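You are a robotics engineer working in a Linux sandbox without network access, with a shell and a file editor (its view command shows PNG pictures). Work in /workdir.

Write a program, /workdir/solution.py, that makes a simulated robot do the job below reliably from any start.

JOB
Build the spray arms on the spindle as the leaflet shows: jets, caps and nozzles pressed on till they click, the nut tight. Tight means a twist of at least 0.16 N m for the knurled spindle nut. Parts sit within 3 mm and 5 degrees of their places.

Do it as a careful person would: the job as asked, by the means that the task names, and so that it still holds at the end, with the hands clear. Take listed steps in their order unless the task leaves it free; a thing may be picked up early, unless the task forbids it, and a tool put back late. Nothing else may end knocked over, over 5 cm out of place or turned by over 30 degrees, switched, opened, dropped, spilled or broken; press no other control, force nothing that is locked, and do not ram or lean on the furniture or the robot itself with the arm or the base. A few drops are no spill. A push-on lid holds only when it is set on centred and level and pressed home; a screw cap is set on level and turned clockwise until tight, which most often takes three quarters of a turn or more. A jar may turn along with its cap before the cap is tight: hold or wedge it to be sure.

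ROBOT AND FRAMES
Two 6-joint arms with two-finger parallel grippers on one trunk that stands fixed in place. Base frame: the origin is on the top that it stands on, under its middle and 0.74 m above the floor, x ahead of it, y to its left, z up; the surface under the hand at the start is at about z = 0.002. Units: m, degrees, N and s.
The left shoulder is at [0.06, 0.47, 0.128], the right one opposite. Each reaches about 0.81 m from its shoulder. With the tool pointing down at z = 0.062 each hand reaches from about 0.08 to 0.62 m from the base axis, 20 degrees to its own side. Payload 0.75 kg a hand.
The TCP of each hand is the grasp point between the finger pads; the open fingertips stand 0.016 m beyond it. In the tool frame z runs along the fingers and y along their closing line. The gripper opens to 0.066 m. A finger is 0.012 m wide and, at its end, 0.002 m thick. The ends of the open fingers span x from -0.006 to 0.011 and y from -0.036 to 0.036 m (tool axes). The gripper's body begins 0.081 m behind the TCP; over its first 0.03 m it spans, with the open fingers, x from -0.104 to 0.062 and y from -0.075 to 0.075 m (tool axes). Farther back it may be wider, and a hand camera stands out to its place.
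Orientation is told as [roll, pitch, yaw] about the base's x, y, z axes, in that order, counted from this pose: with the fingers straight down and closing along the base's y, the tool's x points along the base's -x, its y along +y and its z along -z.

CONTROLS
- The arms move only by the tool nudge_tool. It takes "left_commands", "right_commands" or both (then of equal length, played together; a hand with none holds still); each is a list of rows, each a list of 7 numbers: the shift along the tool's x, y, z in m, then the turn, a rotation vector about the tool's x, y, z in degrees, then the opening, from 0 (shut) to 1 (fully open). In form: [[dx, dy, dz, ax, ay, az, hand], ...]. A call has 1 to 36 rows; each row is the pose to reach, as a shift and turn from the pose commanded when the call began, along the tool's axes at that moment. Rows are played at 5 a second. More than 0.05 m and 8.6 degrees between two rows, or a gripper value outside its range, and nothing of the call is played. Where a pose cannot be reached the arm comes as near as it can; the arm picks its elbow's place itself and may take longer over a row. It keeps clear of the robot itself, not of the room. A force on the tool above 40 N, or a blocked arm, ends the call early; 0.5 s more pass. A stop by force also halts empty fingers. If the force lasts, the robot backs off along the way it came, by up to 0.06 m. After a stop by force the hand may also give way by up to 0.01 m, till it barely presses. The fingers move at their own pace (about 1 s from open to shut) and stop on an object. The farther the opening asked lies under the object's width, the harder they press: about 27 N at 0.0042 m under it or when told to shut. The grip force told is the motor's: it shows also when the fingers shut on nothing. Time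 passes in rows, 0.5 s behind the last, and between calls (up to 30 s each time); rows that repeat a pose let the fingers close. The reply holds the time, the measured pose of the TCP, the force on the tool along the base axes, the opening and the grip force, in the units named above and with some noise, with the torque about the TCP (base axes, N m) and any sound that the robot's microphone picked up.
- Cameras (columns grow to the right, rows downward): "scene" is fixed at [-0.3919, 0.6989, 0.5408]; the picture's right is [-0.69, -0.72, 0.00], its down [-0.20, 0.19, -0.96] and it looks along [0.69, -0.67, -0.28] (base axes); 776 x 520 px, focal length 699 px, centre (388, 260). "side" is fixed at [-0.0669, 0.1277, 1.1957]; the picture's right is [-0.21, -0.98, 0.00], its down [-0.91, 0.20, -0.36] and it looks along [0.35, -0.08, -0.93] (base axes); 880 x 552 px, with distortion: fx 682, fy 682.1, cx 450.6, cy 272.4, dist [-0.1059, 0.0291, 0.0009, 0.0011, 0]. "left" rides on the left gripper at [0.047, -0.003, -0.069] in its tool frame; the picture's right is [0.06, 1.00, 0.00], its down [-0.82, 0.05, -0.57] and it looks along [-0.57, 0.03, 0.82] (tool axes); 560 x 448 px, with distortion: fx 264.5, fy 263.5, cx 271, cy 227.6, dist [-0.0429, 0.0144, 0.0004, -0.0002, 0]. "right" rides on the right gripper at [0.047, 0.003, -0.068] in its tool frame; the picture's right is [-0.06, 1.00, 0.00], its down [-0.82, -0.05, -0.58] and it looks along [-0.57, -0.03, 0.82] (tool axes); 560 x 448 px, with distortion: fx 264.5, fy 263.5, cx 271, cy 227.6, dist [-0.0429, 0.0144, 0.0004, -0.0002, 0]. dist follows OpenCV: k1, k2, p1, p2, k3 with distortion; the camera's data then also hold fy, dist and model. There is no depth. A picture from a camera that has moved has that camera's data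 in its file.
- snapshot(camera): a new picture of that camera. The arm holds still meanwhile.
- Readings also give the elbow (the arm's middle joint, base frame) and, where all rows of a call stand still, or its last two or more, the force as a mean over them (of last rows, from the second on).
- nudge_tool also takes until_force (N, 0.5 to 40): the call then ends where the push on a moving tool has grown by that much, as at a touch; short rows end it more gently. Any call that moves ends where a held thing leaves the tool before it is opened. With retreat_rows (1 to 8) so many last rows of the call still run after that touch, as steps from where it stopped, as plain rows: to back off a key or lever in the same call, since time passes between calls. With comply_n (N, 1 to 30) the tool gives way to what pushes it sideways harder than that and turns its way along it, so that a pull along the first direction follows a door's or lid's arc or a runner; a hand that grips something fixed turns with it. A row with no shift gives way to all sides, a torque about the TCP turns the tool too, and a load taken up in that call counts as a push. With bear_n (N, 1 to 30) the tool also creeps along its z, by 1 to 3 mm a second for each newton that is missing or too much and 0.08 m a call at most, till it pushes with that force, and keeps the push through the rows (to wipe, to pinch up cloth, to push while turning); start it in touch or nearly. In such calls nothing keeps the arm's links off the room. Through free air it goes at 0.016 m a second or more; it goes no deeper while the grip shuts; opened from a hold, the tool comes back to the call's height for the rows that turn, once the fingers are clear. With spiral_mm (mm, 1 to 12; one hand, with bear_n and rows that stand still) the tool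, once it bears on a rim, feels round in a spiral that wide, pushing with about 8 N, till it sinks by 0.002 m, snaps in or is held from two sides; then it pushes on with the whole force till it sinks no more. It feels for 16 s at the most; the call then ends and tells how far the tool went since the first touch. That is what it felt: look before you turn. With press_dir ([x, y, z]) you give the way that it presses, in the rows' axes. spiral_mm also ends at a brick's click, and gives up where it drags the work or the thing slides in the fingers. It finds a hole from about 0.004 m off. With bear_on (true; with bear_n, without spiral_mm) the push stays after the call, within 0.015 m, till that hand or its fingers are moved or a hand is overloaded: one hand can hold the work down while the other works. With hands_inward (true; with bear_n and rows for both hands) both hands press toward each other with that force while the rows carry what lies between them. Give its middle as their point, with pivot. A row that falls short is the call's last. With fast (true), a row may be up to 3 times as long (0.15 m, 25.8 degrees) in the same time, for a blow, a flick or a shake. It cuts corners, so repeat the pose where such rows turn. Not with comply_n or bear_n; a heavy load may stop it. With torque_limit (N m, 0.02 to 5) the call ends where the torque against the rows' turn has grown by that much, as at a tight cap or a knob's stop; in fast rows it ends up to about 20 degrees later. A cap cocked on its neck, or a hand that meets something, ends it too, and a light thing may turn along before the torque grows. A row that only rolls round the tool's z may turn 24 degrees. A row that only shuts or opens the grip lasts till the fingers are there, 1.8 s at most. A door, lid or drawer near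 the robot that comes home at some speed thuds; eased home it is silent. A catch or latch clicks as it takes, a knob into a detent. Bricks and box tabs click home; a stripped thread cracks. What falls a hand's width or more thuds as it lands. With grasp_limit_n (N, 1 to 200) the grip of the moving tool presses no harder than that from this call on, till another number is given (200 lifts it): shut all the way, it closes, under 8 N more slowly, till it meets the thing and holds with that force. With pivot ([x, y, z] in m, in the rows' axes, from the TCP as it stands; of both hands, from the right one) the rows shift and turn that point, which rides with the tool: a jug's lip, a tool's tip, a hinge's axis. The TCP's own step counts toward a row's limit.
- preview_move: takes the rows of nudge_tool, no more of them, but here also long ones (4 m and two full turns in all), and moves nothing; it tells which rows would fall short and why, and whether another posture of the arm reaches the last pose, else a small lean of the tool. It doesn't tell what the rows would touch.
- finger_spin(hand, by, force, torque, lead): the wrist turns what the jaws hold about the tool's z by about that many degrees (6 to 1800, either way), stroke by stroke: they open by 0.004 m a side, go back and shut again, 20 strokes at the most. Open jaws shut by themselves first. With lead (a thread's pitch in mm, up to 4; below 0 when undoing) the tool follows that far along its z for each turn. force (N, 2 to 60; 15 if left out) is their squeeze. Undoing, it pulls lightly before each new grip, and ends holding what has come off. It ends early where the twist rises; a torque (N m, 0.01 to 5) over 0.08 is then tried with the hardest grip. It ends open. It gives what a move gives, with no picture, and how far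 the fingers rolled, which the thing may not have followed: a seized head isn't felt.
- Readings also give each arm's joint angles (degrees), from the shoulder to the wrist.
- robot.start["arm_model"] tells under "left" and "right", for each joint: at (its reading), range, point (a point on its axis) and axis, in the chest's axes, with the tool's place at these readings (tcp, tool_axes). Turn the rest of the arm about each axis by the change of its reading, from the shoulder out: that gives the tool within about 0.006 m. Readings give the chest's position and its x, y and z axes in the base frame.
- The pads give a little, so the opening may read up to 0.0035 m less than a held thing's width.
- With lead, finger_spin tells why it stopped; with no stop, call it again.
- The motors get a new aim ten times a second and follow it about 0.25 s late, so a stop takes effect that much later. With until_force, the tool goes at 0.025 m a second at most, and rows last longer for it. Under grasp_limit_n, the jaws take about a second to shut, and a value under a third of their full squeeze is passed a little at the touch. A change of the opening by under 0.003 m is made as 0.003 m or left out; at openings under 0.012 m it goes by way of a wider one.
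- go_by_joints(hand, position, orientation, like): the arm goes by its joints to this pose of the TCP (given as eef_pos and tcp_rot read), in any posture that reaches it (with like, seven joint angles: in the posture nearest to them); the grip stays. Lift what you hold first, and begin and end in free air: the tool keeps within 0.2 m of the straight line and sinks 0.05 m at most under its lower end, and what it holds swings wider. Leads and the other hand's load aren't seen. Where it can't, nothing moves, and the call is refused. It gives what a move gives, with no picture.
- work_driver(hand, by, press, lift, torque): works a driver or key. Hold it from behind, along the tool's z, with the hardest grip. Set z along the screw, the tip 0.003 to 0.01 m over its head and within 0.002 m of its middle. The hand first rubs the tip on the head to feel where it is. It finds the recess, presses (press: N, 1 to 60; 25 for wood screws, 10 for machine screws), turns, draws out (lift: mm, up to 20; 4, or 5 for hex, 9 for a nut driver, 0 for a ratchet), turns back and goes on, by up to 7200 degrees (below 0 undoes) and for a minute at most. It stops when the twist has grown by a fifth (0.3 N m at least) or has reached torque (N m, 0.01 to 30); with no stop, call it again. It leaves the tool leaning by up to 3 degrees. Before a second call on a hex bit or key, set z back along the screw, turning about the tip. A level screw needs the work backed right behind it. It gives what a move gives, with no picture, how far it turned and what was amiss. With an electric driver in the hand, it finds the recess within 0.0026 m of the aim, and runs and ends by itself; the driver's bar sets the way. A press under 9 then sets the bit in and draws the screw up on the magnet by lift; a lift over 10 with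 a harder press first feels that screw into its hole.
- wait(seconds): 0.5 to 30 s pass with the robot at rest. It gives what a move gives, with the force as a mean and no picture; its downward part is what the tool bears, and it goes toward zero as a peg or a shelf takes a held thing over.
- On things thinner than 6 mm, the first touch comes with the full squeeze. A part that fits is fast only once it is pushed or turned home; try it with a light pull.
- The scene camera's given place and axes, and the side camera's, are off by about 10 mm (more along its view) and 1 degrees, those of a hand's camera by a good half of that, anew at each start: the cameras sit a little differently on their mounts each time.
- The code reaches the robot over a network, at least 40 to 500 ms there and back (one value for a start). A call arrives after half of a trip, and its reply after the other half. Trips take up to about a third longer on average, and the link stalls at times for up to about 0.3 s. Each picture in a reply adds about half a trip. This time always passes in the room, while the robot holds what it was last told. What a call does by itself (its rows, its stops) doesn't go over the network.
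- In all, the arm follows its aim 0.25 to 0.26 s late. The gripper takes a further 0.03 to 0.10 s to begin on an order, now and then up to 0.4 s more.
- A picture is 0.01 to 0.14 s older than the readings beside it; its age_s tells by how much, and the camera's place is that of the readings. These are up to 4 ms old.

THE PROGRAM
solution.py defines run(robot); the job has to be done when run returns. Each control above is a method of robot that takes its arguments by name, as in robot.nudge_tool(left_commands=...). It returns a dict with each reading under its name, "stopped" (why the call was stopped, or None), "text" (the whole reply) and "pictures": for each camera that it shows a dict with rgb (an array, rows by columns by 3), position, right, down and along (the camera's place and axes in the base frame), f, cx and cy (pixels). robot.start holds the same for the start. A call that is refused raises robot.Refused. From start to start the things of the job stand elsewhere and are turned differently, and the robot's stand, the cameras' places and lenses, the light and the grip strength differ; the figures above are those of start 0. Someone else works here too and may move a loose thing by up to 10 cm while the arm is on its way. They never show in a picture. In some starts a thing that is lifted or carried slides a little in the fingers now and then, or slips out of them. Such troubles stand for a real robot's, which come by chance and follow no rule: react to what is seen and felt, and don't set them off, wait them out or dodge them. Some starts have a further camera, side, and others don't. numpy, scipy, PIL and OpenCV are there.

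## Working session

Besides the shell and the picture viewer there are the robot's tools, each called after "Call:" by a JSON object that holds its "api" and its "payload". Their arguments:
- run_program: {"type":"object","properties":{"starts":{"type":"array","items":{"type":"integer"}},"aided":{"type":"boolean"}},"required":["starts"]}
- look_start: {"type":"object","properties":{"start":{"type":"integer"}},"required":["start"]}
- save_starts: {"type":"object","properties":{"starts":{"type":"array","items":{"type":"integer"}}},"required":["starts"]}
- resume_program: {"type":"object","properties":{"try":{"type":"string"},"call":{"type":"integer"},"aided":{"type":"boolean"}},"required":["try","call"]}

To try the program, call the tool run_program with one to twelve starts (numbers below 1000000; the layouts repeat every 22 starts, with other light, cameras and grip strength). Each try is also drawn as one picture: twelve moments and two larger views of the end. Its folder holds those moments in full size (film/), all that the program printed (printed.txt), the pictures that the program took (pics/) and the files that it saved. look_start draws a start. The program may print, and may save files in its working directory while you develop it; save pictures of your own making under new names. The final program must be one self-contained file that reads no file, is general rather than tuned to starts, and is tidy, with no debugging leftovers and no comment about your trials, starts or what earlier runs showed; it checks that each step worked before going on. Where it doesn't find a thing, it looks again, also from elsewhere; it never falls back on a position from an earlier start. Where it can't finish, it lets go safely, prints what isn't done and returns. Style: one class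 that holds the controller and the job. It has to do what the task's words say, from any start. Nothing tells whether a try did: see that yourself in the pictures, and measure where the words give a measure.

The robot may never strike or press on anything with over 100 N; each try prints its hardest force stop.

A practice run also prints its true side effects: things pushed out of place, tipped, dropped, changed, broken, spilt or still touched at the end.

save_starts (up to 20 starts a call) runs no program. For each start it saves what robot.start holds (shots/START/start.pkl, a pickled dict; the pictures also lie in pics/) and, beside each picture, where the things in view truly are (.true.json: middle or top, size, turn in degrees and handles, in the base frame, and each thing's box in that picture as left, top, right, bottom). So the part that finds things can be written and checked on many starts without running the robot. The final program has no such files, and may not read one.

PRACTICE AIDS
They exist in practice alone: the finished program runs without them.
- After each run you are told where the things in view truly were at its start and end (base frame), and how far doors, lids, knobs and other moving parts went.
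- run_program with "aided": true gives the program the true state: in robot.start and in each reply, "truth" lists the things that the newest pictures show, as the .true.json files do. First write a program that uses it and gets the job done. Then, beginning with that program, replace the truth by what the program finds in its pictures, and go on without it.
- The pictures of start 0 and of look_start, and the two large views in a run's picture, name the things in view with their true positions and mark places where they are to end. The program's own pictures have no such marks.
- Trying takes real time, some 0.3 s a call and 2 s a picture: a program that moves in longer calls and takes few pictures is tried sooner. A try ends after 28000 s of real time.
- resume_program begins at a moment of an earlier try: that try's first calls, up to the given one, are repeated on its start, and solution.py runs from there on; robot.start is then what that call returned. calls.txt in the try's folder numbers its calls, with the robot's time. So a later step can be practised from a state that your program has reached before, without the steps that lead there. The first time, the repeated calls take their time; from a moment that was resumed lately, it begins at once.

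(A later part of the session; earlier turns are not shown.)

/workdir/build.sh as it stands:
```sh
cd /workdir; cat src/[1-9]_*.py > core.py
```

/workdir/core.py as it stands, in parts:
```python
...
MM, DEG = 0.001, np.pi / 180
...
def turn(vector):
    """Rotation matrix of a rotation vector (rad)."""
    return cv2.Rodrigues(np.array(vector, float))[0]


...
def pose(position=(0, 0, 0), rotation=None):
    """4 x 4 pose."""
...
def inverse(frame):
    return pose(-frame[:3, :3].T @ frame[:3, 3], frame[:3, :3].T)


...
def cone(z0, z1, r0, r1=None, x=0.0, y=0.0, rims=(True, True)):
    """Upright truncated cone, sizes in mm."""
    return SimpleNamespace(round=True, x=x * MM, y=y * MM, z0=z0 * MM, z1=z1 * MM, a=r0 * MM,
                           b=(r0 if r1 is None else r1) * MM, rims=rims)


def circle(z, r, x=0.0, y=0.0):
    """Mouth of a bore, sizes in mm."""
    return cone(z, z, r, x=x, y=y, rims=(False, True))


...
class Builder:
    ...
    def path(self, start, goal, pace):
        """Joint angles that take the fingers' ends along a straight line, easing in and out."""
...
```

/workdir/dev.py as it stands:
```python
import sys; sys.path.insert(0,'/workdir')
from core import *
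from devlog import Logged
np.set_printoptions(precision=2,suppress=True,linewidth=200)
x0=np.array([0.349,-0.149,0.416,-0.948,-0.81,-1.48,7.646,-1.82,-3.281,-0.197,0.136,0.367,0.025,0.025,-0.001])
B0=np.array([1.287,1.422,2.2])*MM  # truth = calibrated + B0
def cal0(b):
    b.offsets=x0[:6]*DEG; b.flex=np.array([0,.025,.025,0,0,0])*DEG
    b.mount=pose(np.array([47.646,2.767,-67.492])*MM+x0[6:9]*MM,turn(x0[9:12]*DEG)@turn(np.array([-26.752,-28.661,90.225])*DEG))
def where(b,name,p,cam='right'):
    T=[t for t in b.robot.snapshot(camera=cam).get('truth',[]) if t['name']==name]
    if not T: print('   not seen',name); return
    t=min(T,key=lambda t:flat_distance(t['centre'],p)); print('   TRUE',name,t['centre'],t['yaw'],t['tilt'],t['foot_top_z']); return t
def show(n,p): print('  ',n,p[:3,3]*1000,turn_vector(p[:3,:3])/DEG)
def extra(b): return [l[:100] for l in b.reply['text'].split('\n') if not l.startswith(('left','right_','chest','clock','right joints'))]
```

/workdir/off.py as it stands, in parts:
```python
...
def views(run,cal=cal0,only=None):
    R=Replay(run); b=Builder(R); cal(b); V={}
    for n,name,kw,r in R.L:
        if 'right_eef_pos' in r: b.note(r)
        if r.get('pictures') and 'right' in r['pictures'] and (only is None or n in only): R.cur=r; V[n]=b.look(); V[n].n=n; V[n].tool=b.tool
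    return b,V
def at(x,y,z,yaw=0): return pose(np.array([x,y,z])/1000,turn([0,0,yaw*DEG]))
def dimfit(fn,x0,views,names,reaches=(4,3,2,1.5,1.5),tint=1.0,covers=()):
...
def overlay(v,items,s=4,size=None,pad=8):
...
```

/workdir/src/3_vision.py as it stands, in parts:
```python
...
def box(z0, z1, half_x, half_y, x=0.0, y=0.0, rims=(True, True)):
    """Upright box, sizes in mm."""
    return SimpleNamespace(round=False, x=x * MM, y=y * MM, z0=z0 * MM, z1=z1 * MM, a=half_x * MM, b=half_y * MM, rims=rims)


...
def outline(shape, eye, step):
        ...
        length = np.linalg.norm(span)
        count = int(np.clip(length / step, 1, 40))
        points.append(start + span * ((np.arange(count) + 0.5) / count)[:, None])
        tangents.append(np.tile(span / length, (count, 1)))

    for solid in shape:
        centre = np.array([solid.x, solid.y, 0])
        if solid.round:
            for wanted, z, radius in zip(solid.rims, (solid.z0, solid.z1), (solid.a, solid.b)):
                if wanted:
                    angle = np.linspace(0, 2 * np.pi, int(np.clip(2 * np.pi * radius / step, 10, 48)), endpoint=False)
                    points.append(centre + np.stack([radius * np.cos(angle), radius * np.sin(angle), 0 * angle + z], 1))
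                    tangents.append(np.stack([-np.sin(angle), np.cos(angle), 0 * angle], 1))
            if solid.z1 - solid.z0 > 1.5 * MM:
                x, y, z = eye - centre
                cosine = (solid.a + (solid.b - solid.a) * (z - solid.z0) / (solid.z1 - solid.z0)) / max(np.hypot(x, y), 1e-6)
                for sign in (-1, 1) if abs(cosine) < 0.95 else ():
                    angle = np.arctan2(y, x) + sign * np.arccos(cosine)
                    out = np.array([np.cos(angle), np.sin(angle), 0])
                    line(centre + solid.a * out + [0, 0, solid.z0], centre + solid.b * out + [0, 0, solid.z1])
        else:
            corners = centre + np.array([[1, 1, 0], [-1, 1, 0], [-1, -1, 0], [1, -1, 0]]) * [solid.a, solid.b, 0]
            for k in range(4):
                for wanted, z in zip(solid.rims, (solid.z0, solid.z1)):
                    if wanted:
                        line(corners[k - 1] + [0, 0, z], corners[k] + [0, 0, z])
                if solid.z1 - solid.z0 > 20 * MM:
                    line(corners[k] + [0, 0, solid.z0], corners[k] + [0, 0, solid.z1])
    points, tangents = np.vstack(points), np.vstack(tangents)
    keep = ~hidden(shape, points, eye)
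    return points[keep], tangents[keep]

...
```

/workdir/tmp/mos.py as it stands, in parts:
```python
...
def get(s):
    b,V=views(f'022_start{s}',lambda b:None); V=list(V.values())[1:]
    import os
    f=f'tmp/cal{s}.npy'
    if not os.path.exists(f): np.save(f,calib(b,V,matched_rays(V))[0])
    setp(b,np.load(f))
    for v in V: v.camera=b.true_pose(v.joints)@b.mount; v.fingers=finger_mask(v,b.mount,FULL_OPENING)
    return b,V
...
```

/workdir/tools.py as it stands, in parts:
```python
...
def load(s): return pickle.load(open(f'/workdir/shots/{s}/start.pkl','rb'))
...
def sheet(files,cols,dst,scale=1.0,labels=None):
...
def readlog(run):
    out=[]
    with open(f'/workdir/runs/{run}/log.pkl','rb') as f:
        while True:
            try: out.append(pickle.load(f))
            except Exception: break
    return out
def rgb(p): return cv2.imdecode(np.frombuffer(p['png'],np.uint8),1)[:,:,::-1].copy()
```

View /workdir/tmp/a.png

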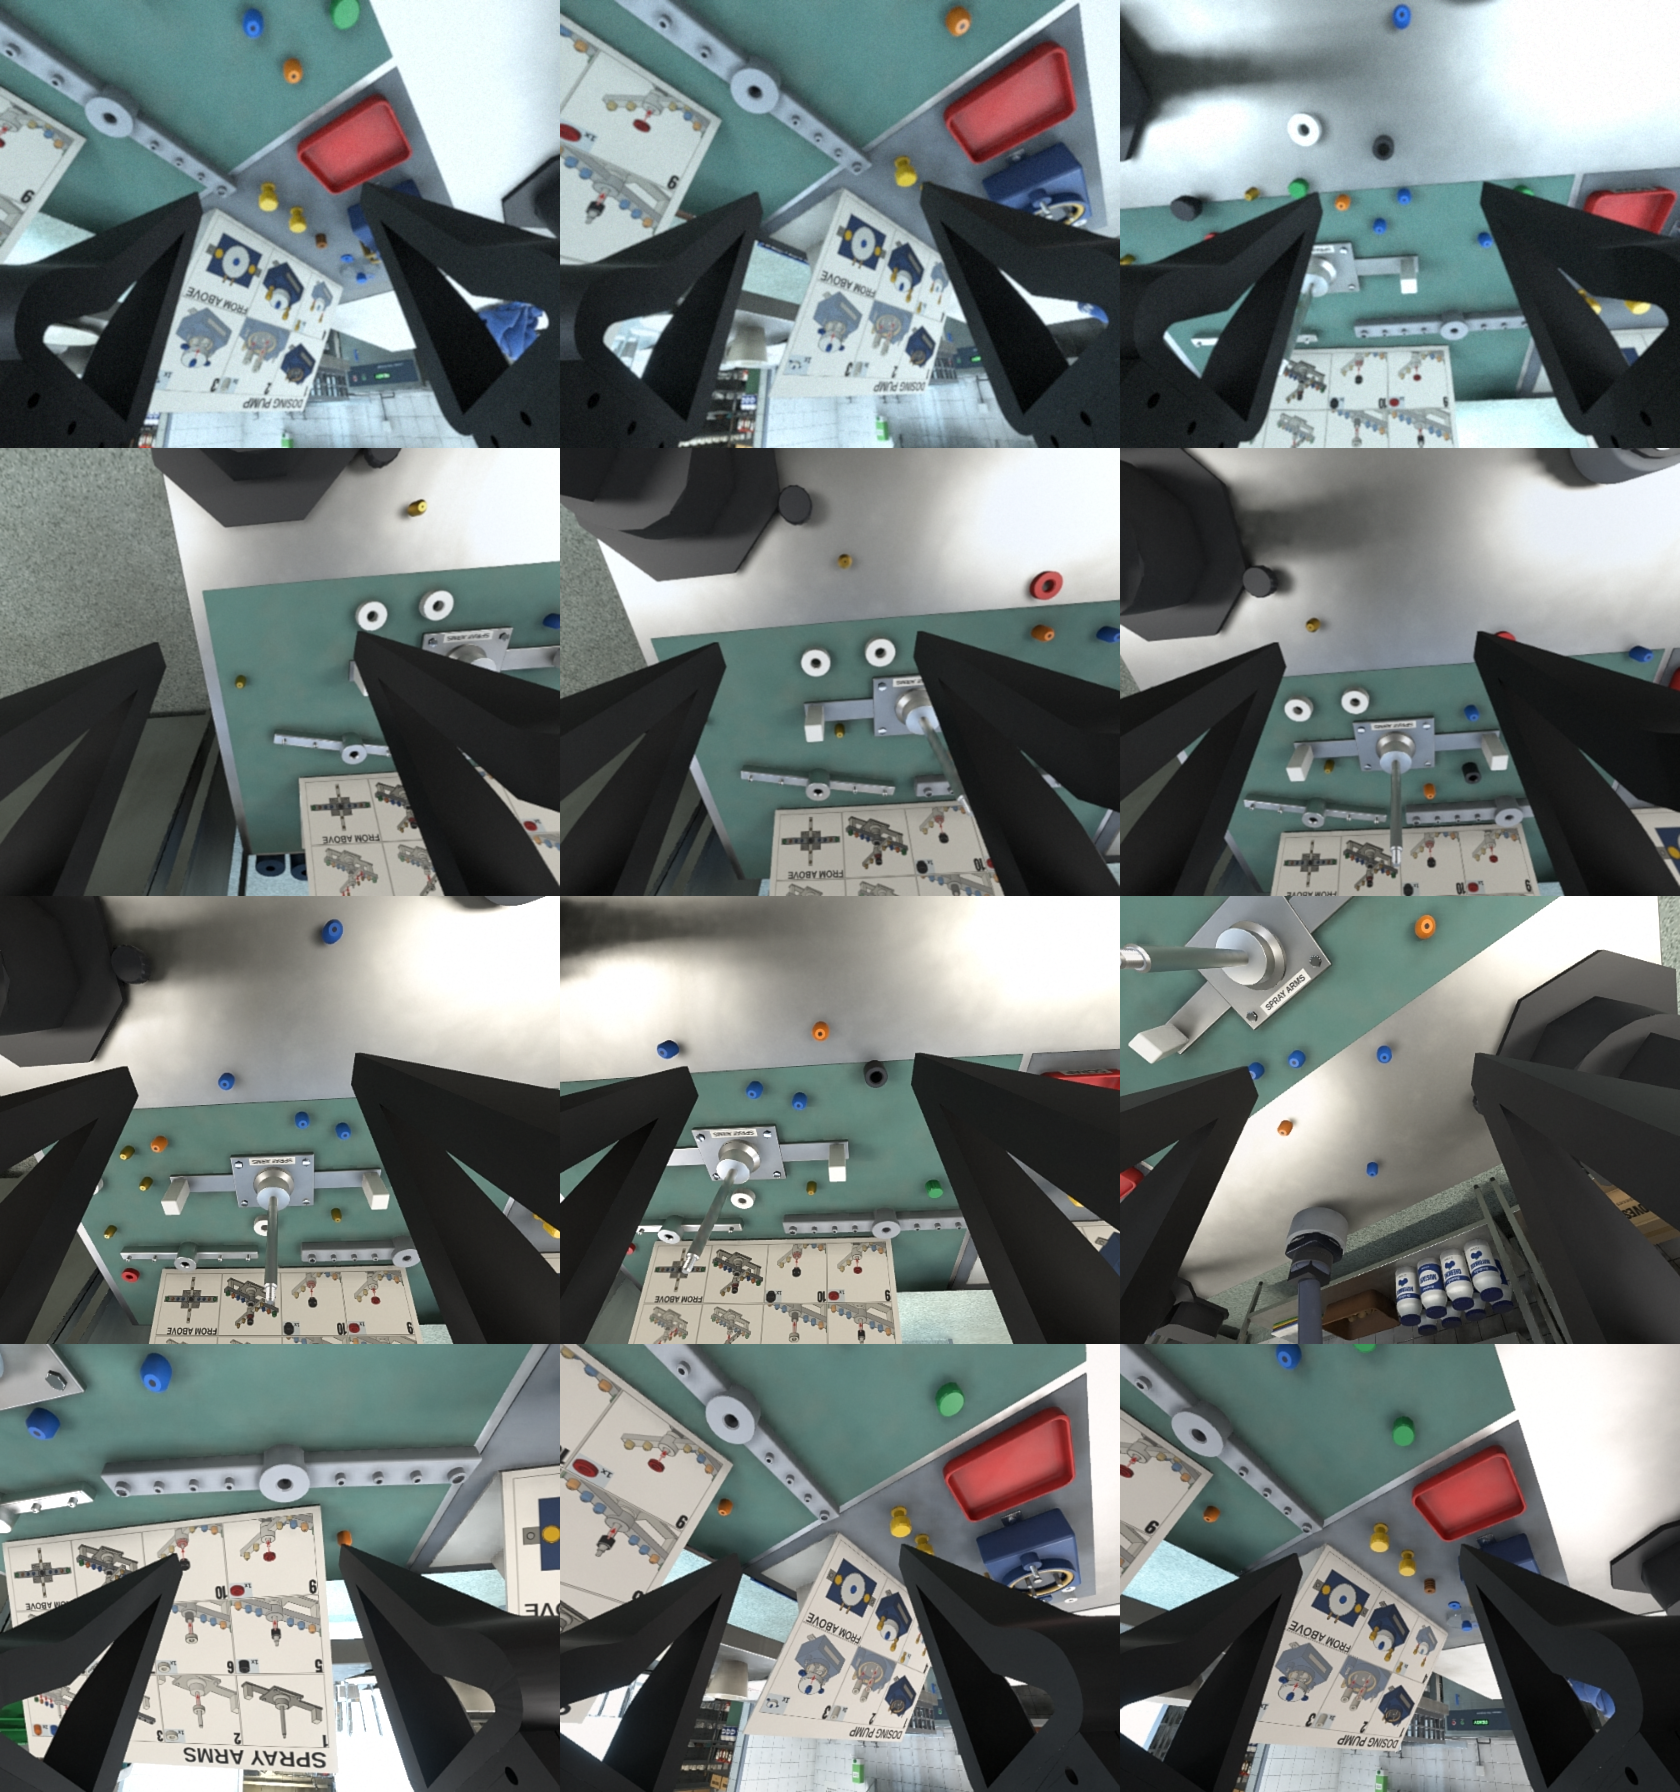

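```bash
cd /workdir; python3 - <<'E'
from tools import *
a=cv2.imread('start0/pics/000_scene.png'); b=cv2.imread('start0/pics/000_side.png')
sheet([a,b],2,'tmp/a.png',1.1)
E
ls runs/021_start0 runs/021_start0/film
```

```text
runs/021_start0:
calls.txt
film
film.png
log.pkl
pics
printed.txt
solution.py

runs/021_start0/film:
00_498s.png
01_498s.png
02_525s.png
03_525s.png
04_554s.png
05_554s.png
06_585s.png
07_585s.png
08_616s.png
09_616s.png
10_626s.png
11_626s.png
```

View /workdir/start0/pics/000_scene.png

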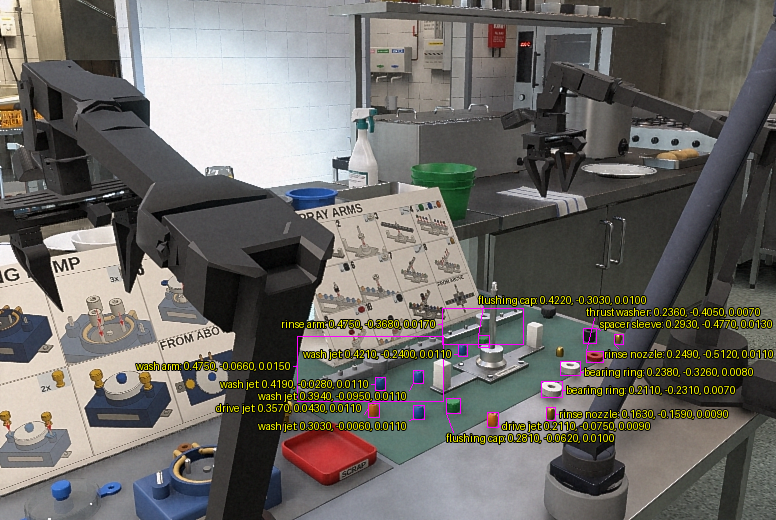

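```bash
cd /workdir; python3 - <<'E'
from tools import *
I=[]
for s in (0,3,7):
    a=load(s)['pictures']['scene']['rgb'][:,:,::-1]; a=(255*(a/255.)**.5).astype(np.uint8)
    I.append(cv2.resize(a[50:210,470:650],None,fx=3.5,fy=3.5,interpolation=cv2.INTER_CUBIC))
for s in (0,3,7):
    a=load(s)['pictures']['scene']['rgb'][:,:,::-1]; a=(255*(a/255.)**.5).astype(np.uint8)
    I.append(cv2.resize(a[50:330,0:315],None,fx=2,fy=2,interpolation=cv2.INTER_CUBIC))
sheet(I,3,'tmp/a.png')
E
```

```text
(no output)
```

View /workdir/tmp/a.png

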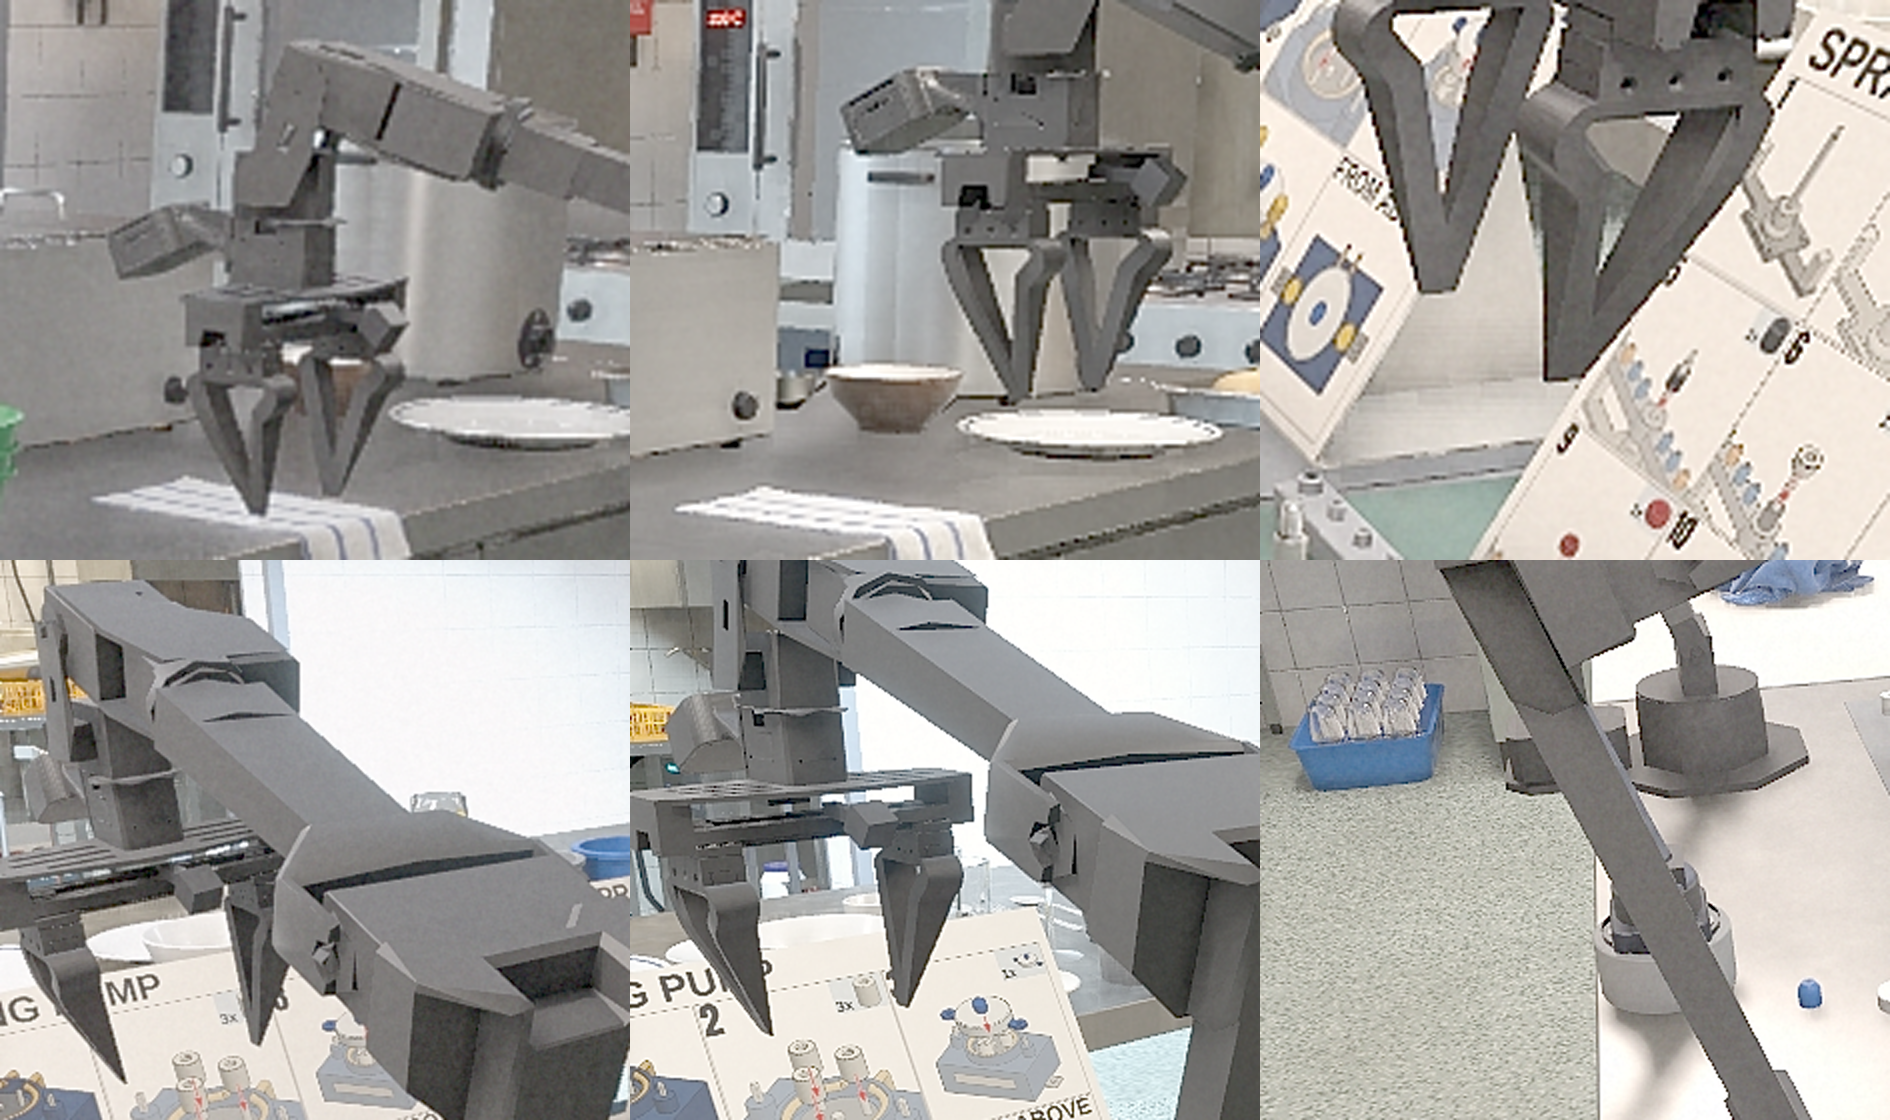

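```bash
cd /workdir; for r in 015 016 017 018 019; do echo $r; grep -E "TRUE|part" runs/${r}_start0/printed.txt | cut -c1-90 | head -12; grep -c snapshot runs/${r}_start0/calls.txt; done; cat > tmp/t.py <<'E'
import sys; sys.path.insert(0,'/workdir')
from off import *
I=[];N=[]
for run in ('015_start0','016_start0','017_start0','018_start0','019_start0'):
    L=readlog(run); w=.066;prev=0
    for n,name,kw,r in L:
        if 'right_gripper_width' in r: w=r['right_gripper_width']; f=r['right_gripper_force']; z=r['right_eef_pos'][2]
        if r.get('pictures') and 'right' in r['pictures'] and n>0:
            held=f>10
            if held and not prev: 
                I.append(cv2.resize(rgb(r['pictures']['right'])[140:290,200:350,::-1],None,fx=2.5,fy=2.5,interpolation=cv2.INTER_CUBIC)); N.append(f'{run[:3]} {n} {w}')
            prev=held
sheet(I,5,'tmp/a.png',1,N)
E
python3 tmp/t.py
```

```text
015
   TRUE flushing cap [0.281, -0.062, 0.01] -111.0 0 [0.002, 0.019]
   part 0.88 [280.59 -62.62   0.36] [-0.01 -0.01 -0.  ]
   TRUE flushing cap [0.344, -0.084, 0.08] -111.0 0 [0.072, 0.089]
   TRUE drive jet [0.211, -0.075, 0.009] 97.0 0 [0.0, 0.018]
   part 0.67 [210.17 -75.84   0.16] [-0.02  0.04 -0.  ]
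   TRUE drive jet [0.344, -0.118, 0.081] 102.0 0 [0.072, 0.09]
   TRUE wash jet [0.303, -0.006, 0.011] -33.0 0 [0.002, 0.02]
   part 0.69 [302.16  -6.45   1.18] [-0.02  0.05 -0.  ]
   TRUE wash jet [0.343, -0.182, 0.081] -32.0 0 [0.072, 0.09]
70
016
   TRUE spacer sleeve [0.293, -0.477, 0.013] -52.0 0 [0.002, 0.024]
   part 0.63 [ 293.22 -477.75   -1.27] [-0.03  0.   -0.  ]
   TRUE spacer sleeve [0.342, -0.23, 0.091] -51.0 0 [0.08, 0.102]
   TRUE bearing ring [0.211, -0.231, 0.007] -126.0 4 [0.0, 0.015]
   part 0.59 [ 210.59 -231.45   -0.34] [-0.01 -0.08 -0.  ]
   TRUE bearing ring [0.342, -0.23, 0.108] -126.0 0 [0.102, 0.114]
   TRUE rinse arm [0.475, -0.368, 0.017] -92.0 0 [0.002, 0.032]
   part 0.61 [ 473.94 -368.56   -0.4 ] [-0.34  0.15 -2.32]
   TRUE rinse arm [0.342, -0.23, 0.129] 0.0 0 [0.114, 0.144]
103
017
104
018
   TRUE rinse nozzle [0.249, -0.512, 0.011] -17.0 0 [0.002, 0.019]
   part 0.89 [ 247.85 -512.58    0.07] [-0.01  0.02 -0.  ]
   TRUE rinse nozzle [0.442, -0.23, 0.136] -18.0 3 [0.127, 0.145]
   TRUE rinse arm [0.342, -0.23, 0.129] 0.0 1 [0.112, 0.146]
   TRUE rinse nozzle [0.442, -0.23, 0.136] -18.0 3 [0.127, 0.145]
119
019
   TRUE thrust washer [0.236, -0.405, 0.007] 174.0 0 [0.002, 0.011]
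   part 0.86 [ 236.33 -405.62   -1.34] [ 0.01 -0.05 -0.  ]
   TRUE thrust washer [0.342, -0.23, 0.149] 177.0 1 [0.144, 0.153]
   part 0.73 [ 425.9  -527.65    0.16] [ 0.01  0.03 -0.  ]
   TRUE rinse arm [0.342, -0.23, 0.129] 0.0 1 [0.112, 0.146]
   TRUE rinse arm [0.342, -0.23, 0.129] 0.0 1 [0.112, 0.146]
   TRUE rinse arm [0.342, -0.23, 0.129] 0.0 1 [0.112, 0.146]
140
```

View /workdir/tmp/a.png

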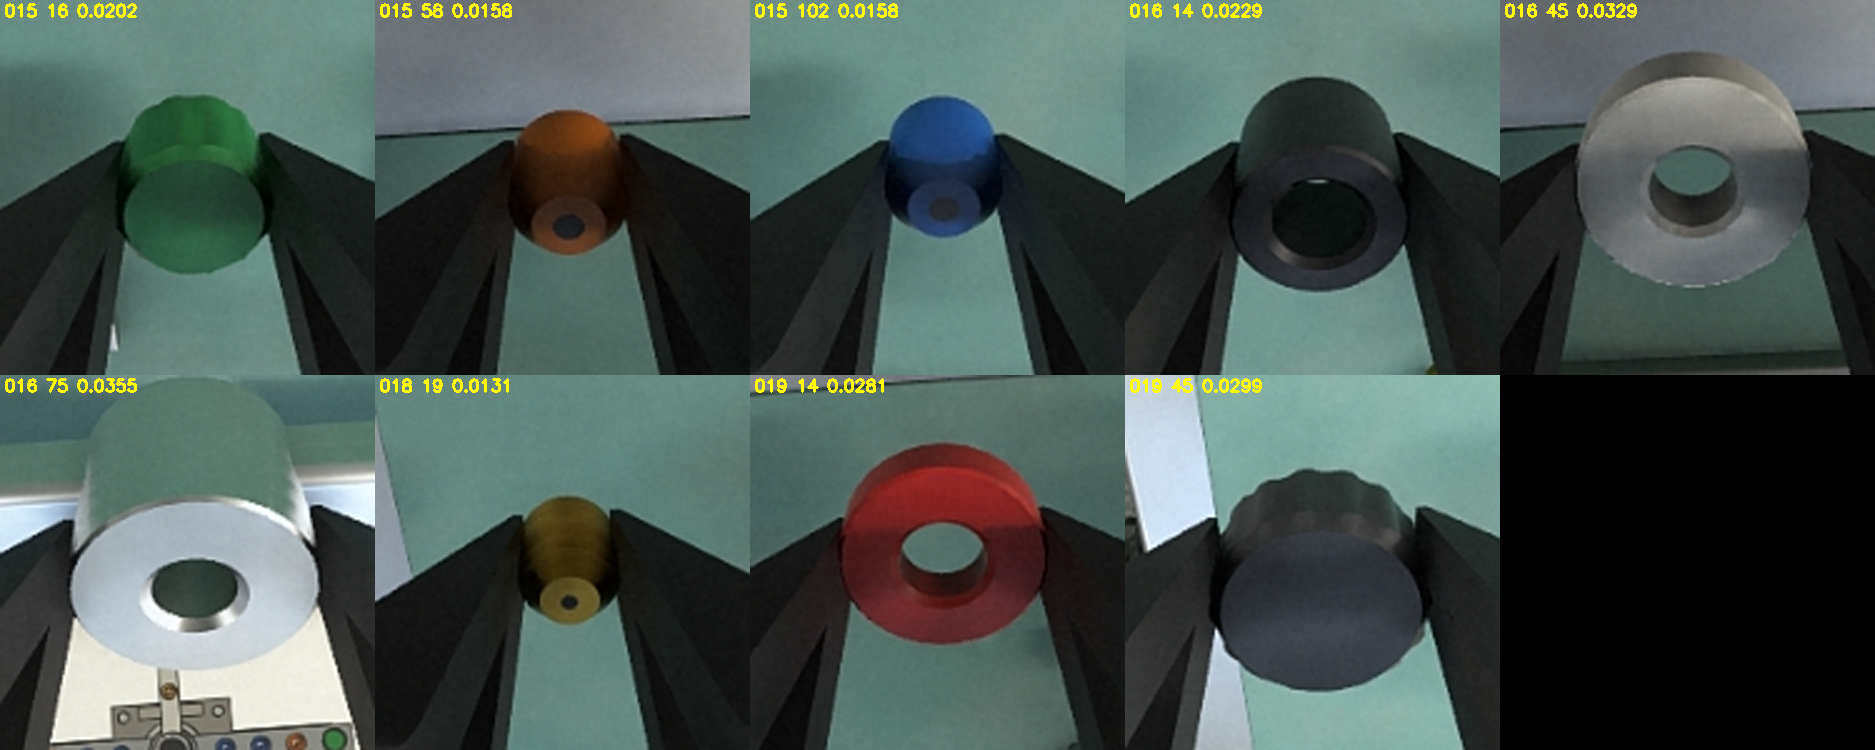

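```bash
cd /workdir; cat > tmp/t.py <<'E'
import sys; sys.path.insert(0,'/workdir')
from off import *
def snaps(run,upto):
    L=readlog(run); ns=[n for n,name,kw,r in L if name=='snapshot' and n<upto]; return ns[-3:]
I=[]
def go(run,upto,fn,x0,names):
    ns=snaps(run,upto); b,V=views(run,only=ns); V=list(V.values()); x=dimfit(fn,x0,V,names,reaches=(3,2,1.5,1.5,1.5,1.2)); 
    I.extend(overlay(v,[fn(x)],8,(380,380)) for v in (V[0],V[-1]))
jet=lambda x:([cone(0,x[4],x[3],rims=(1,0)),cone(x[4],18,x[3],x[5],rims=(0,1)),circle(18,x[6])],at(*x[:3]))
go('015_start0',58,jet,[210.2,-75.8,-2,8.5,11,4.3,2],'x y z r h rt ro')
go('015_start0',102,jet,[302.2,-6.4,0,8.5,11,4.3,2],'x y z r h rt ro')
noz=lambda x:([cone(0,x[4],x[3],rims=(1,0)),cone(x[4],17,x[3],x[5],rims=(0,1)),circle(17,x[6])],at(*x[:3]))
go('018_start0',19,noz,[247.85,-512.6,0,7,9,3.8,1],'x y z r h rt ro')
cap=lambda x:([cone(0,x[4],x[3],rims=(1,0)),cone(x[4],17,x[3],x[5],rims=(0,1))],at(*x[:3]))
go('015_start0',16,cap,[280.6,-62.6,0,10.9,14.5,9.5],'x y z r h rt')
ring=lambda h:(lambda x:([cone(0,h,x[3]),circle(h,x[4])],at(*x[:3])))
go('016_start0',14,ring(22),[293.2,-477.7,0,11.8,7.9],'x y z r rb')
go('019_start0',14,ring(9),[236.3,-405.6,0,14.9,7.9],'x y z r rb')
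nut=lambda x:([cone(0,8,10.5),cone(x[6],x[4],x[3],rims=(1,0)),cone(x[4],22,x[3],x[5],rims=(0,1))],at(*x[:3]))
go('019_start0',45,nut,[425.9,-527.6,0,15.7,20,14,8],'x y z r h rt h0')
sheet(I,5,'tmp/a.png')
E
python3 tmp/t.py
```

```text
x=210.49 y=-75.88 z=-1.16 r=8.47 h=12.90 rt=5.00 ro=2.04 inl 0.92 221
x=301.23 y=-6.47 z=2.49 r=8.24 h=12.73 rt=4.88 ro=1.98 inl 0.9 220
x=247.75 y=-512.57 z=0.36 r=7.01 h=10.04 rt=3.93 ro=1.01 inl 0.96 206
x=280.29 y=-62.63 z=0.74 r=10.81 h=14.97 rt=9.50 inl 0.89 261
x=293.84 y=-477.83 z=-2.21 r=12.03 rb=7.63 inl 0.74 404
x=236.87 y=-405.66 z=-2.18 r=15.09 rb=7.82 inl 0.76 351
x=426.64 y=-527.65 z=-0.82 r=15.87 h=20.00 rt=14.19 h0=6.83 inl 0.79 265
```

View /workdir/tmp/a.png

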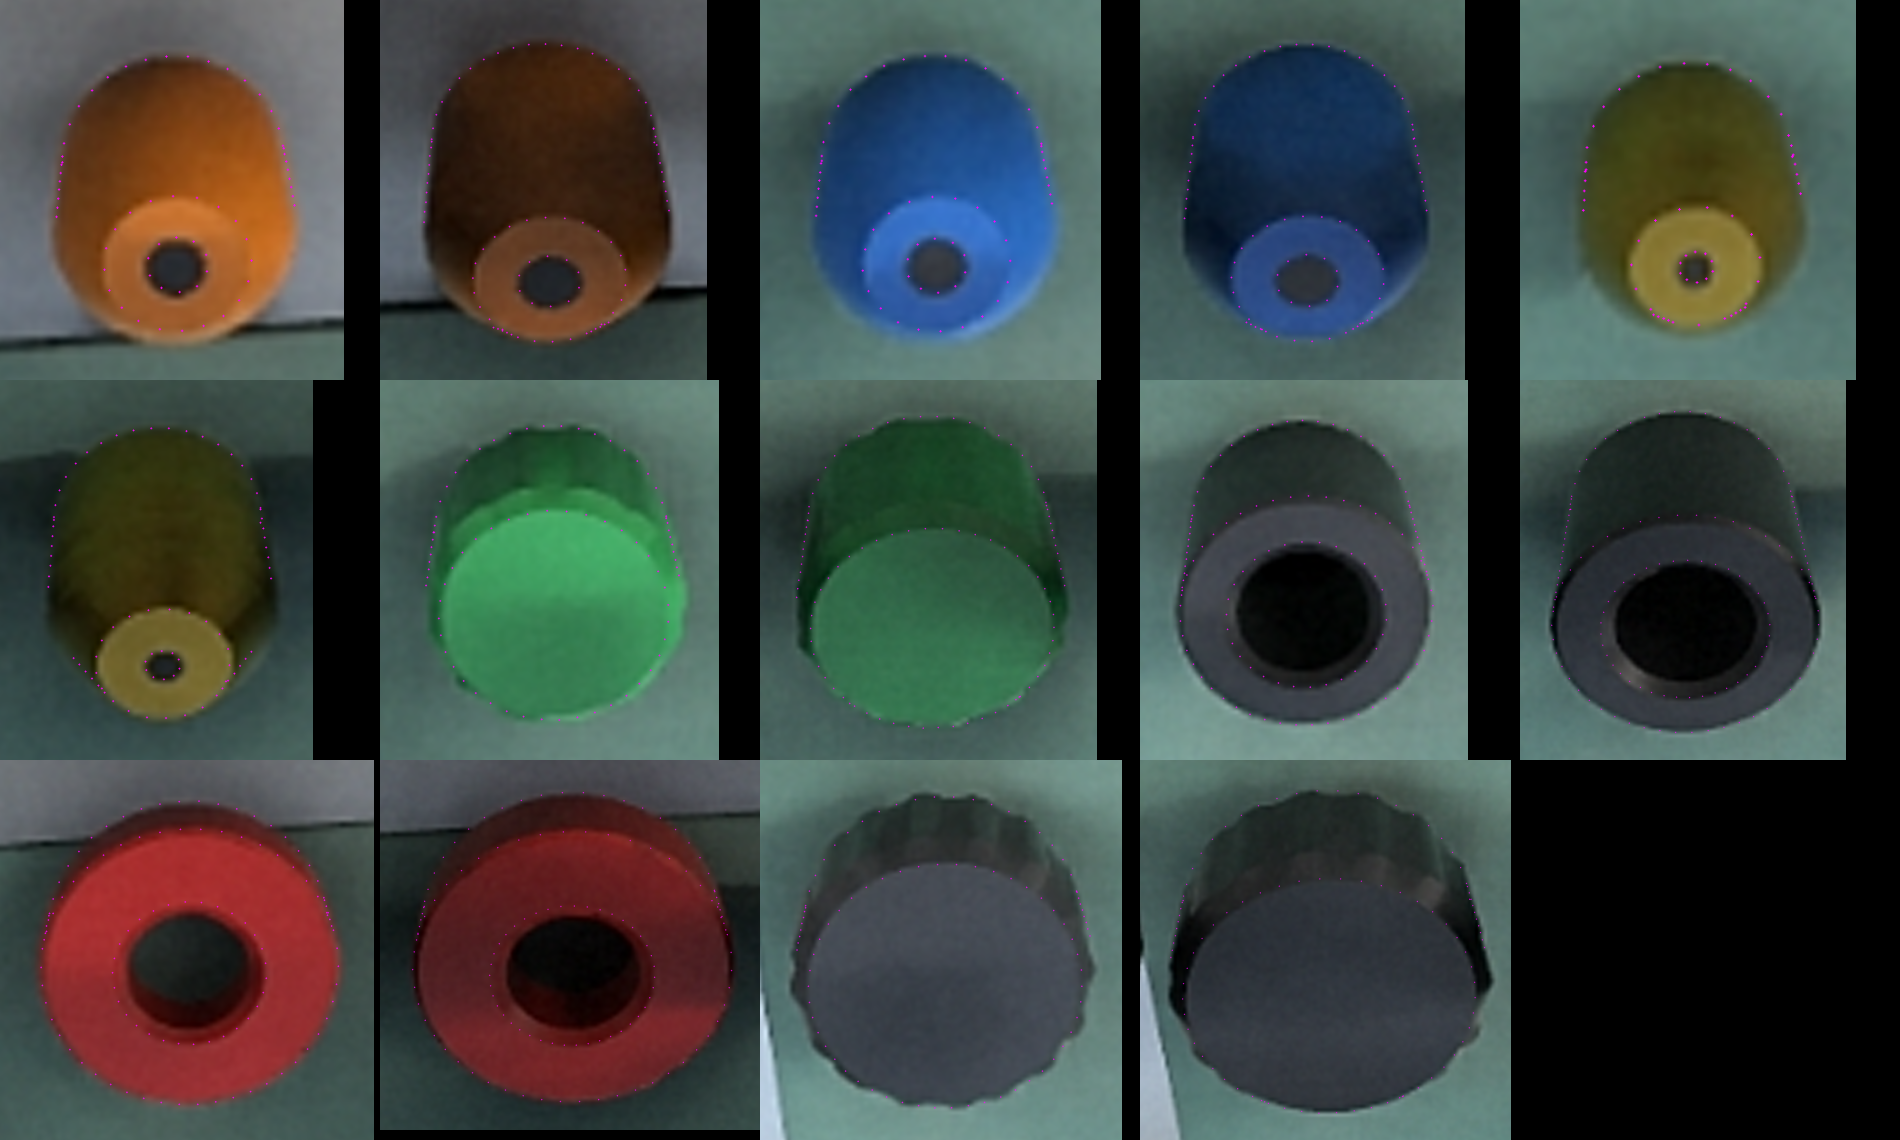

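```bash
cd /workdir; python3 - <<'E'
import re
s=open('src/3_vision.py').read()
s=s.replace('''            for wanted, z, radius in zip(solid.rims, (solid.z0, solid.z1), (solid.a, solid.b)):
                if wanted:
                    angle = np.linspace(0, 2 * np.pi, int(np.clip(2 * np.pi * radius / step, 10, 48)), endpoint=False)
                    points.append(centre + np.stack([radius * np.cos(angle), radius * np.sin(angle), 0 * angle + z], 1))
                    tangents.append(np.stack([-np.sin(angle), np.cos(angle), 0 * angle], 1))
            if solid.z1 - solid.z0 > 1.5 * MM:
                x, y, z = eye - centre
                cosine = (solid.a + (solid.b - solid.a) * (z - solid.z0) / (solid.z1 - solid.z0)) / max(np.hypot(x, y), 1e-6)
''','''            x, y, z = eye - centre
            for sharp, height, radius in zip(solid.rims, (solid.z0, solid.z1), (solid.a, solid.b)):
                angle = np.linspace(0, 2 * np.pi, int(np.clip(2 * np.pi * radius / step, 10, 48)), endpoint=False)
                if not sharp:
                    angle = angle[(x * np.cos(angle) + y * np.sin(angle) < radius) & (height > solid.z0)]
                points.append(centre + np.stack([radius * np.cos(angle), radius * np.sin(angle), 0 * angle + height], 1))
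                tangents.append(np.stack([-np.sin(angle), np.cos(angle), 0 * angle], 1))
            if solid.z1 - solid.z0 > 1.5 * MM:
                cosine = (solid.a + (solid.b - solid.a) * (z - solid.z0) / (solid.z1 - solid.z0)) / max(np.hypot(x, y), 1e-6)
''')
open('src/3_vision.py','w').write(s)
E
sh build.sh
cat > tmp/dim2.py <<'E'
from mos import *
I=[]
def stand(x): return [box(0,x[5],x[6],x[7]),box(0,x[8],x[9],x[10]),box(x[8],x[11],x[12],x[13],y=x[14]),box(x[8],x[11],x[12],x[13],y=-x[14]),cone(x[21],x[15],x[16],rims=(0,1)),cone(x[5],x[21],x[22],x[16],rims=(1,0)),cone(x[15],x[17],x[18]),cone(x[17],x[19],x[20],rims=(0,1))],pose(np.array([x[0],x[1],0])*MM,turn(np.array([x[2],x[3],x[4]])*DEG))
for s in (7,8,13,15,16,21):
    b,V=get(s); G=np.load(f'tmp/G{s}.npy')@pose([0,0,.002])
    for v in V: v.camera=inverse(G)@v.camera
    W=[v for v in V if np.linalg.norm(v.camera[:3,3]-[.342,-.23,0])<.42]
    x=dimfit(stand,[342.4,-230.1,0,0,0,7,44,54.5,5,14.4,144.5,51.5,11.7,9.5,130,40,21,153,6,166,4,14,28],W,'x y rx ry rz ph px py sh sx sy oh ox oy oY ch cr h r th tr kh kr',reaches=(3,2,1.5,1.5))
    if s==15: I=[overlay(V[k],[stand(x)],5,(900,600)) for k in (11,12,15,24)]
sheet(I,2,'tmp/a.png')
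E
python3 tmp/dim2.py
```

```text
x=342.15 y=-230.17 rx=-0.03 ry=-0.09 rz=0.00 ph=7.15 px=44.12 py=54.67 sh=5.15 sx=14.47 sy=144.71 oh=50.48 ox=11.78 oy=9.59 oY=130.09 ch=39.30 cr=20.69 h=151.36 r=5.78 th=165.11 tr=2.99 kh=13.76 kr=27.55 inl 0.77 5254
x=342.14 y=-230.09 rx=-0.02 ry=-0.05 rz=-0.01 ph=6.97 px=43.92 py=54.49 sh=5.07 sx=14.30 sy=144.64 oh=50.48 ox=11.82 oy=9.57 oY=130.06 ch=39.44 cr=20.61 h=151.38 r=5.77 th=164.96 tr=3.04 kh=13.51 kr=27.69 inl 0.81 5497
x=342.08 y=-230.08 rx=0.00 ry=0.00 rz=0.04 ph=6.55 px=44.06 py=54.74 sh=4.71 sx=14.39 sy=144.83 oh=50.68 ox=11.79 oy=9.54 oY=130.27 ch=38.82 cr=20.76 h=150.93 r=5.61 th=165.15 tr=3.21 kh=13.87 kr=27.59 inl 0.71 4765
x=342.38 y=-230.23 rx=0.01 ry=-0.09 rz=-0.03 ph=6.99 px=44.00 py=54.44 sh=5.19 sx=14.29 sy=144.63 oh=50.42 ox=11.73 oy=9.61 oY=130.12 ch=39.32 cr=20.63 h=151.55 r=5.87 th=165.11 tr=3.04 kh=14.04 kr=27.66 inl 0.83 5461
x=342.15 y=-229.90 rx=-0.03 ry=-0.06 rz=-0.03 ph=7.27 px=44.01 py=54.49 sh=5.29 sx=14.40 sy=144.60 oh=50.62 ox=11.74 oy=9.59 oY=130.05 ch=39.61 cr=20.66 h=151.39 r=5.77 th=165.03 tr=2.97 kh=14.20 kr=27.50 inl 0.8 5123
x=342.29 y=-229.93 rx=-0.09 ry=-0.17 rz=-0.10 ph=7.10 px=43.97 py=54.56 sh=4.78 sx=14.31 sy=144.67 oh=50.23 ox=11.81 oy=9.72 oY=130.00 ch=39.19 cr=20.68 h=151.32 r=5.85 th=165.04 tr=3.03 kh=13.64 kr=27.90 inl 0.78 5317
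```

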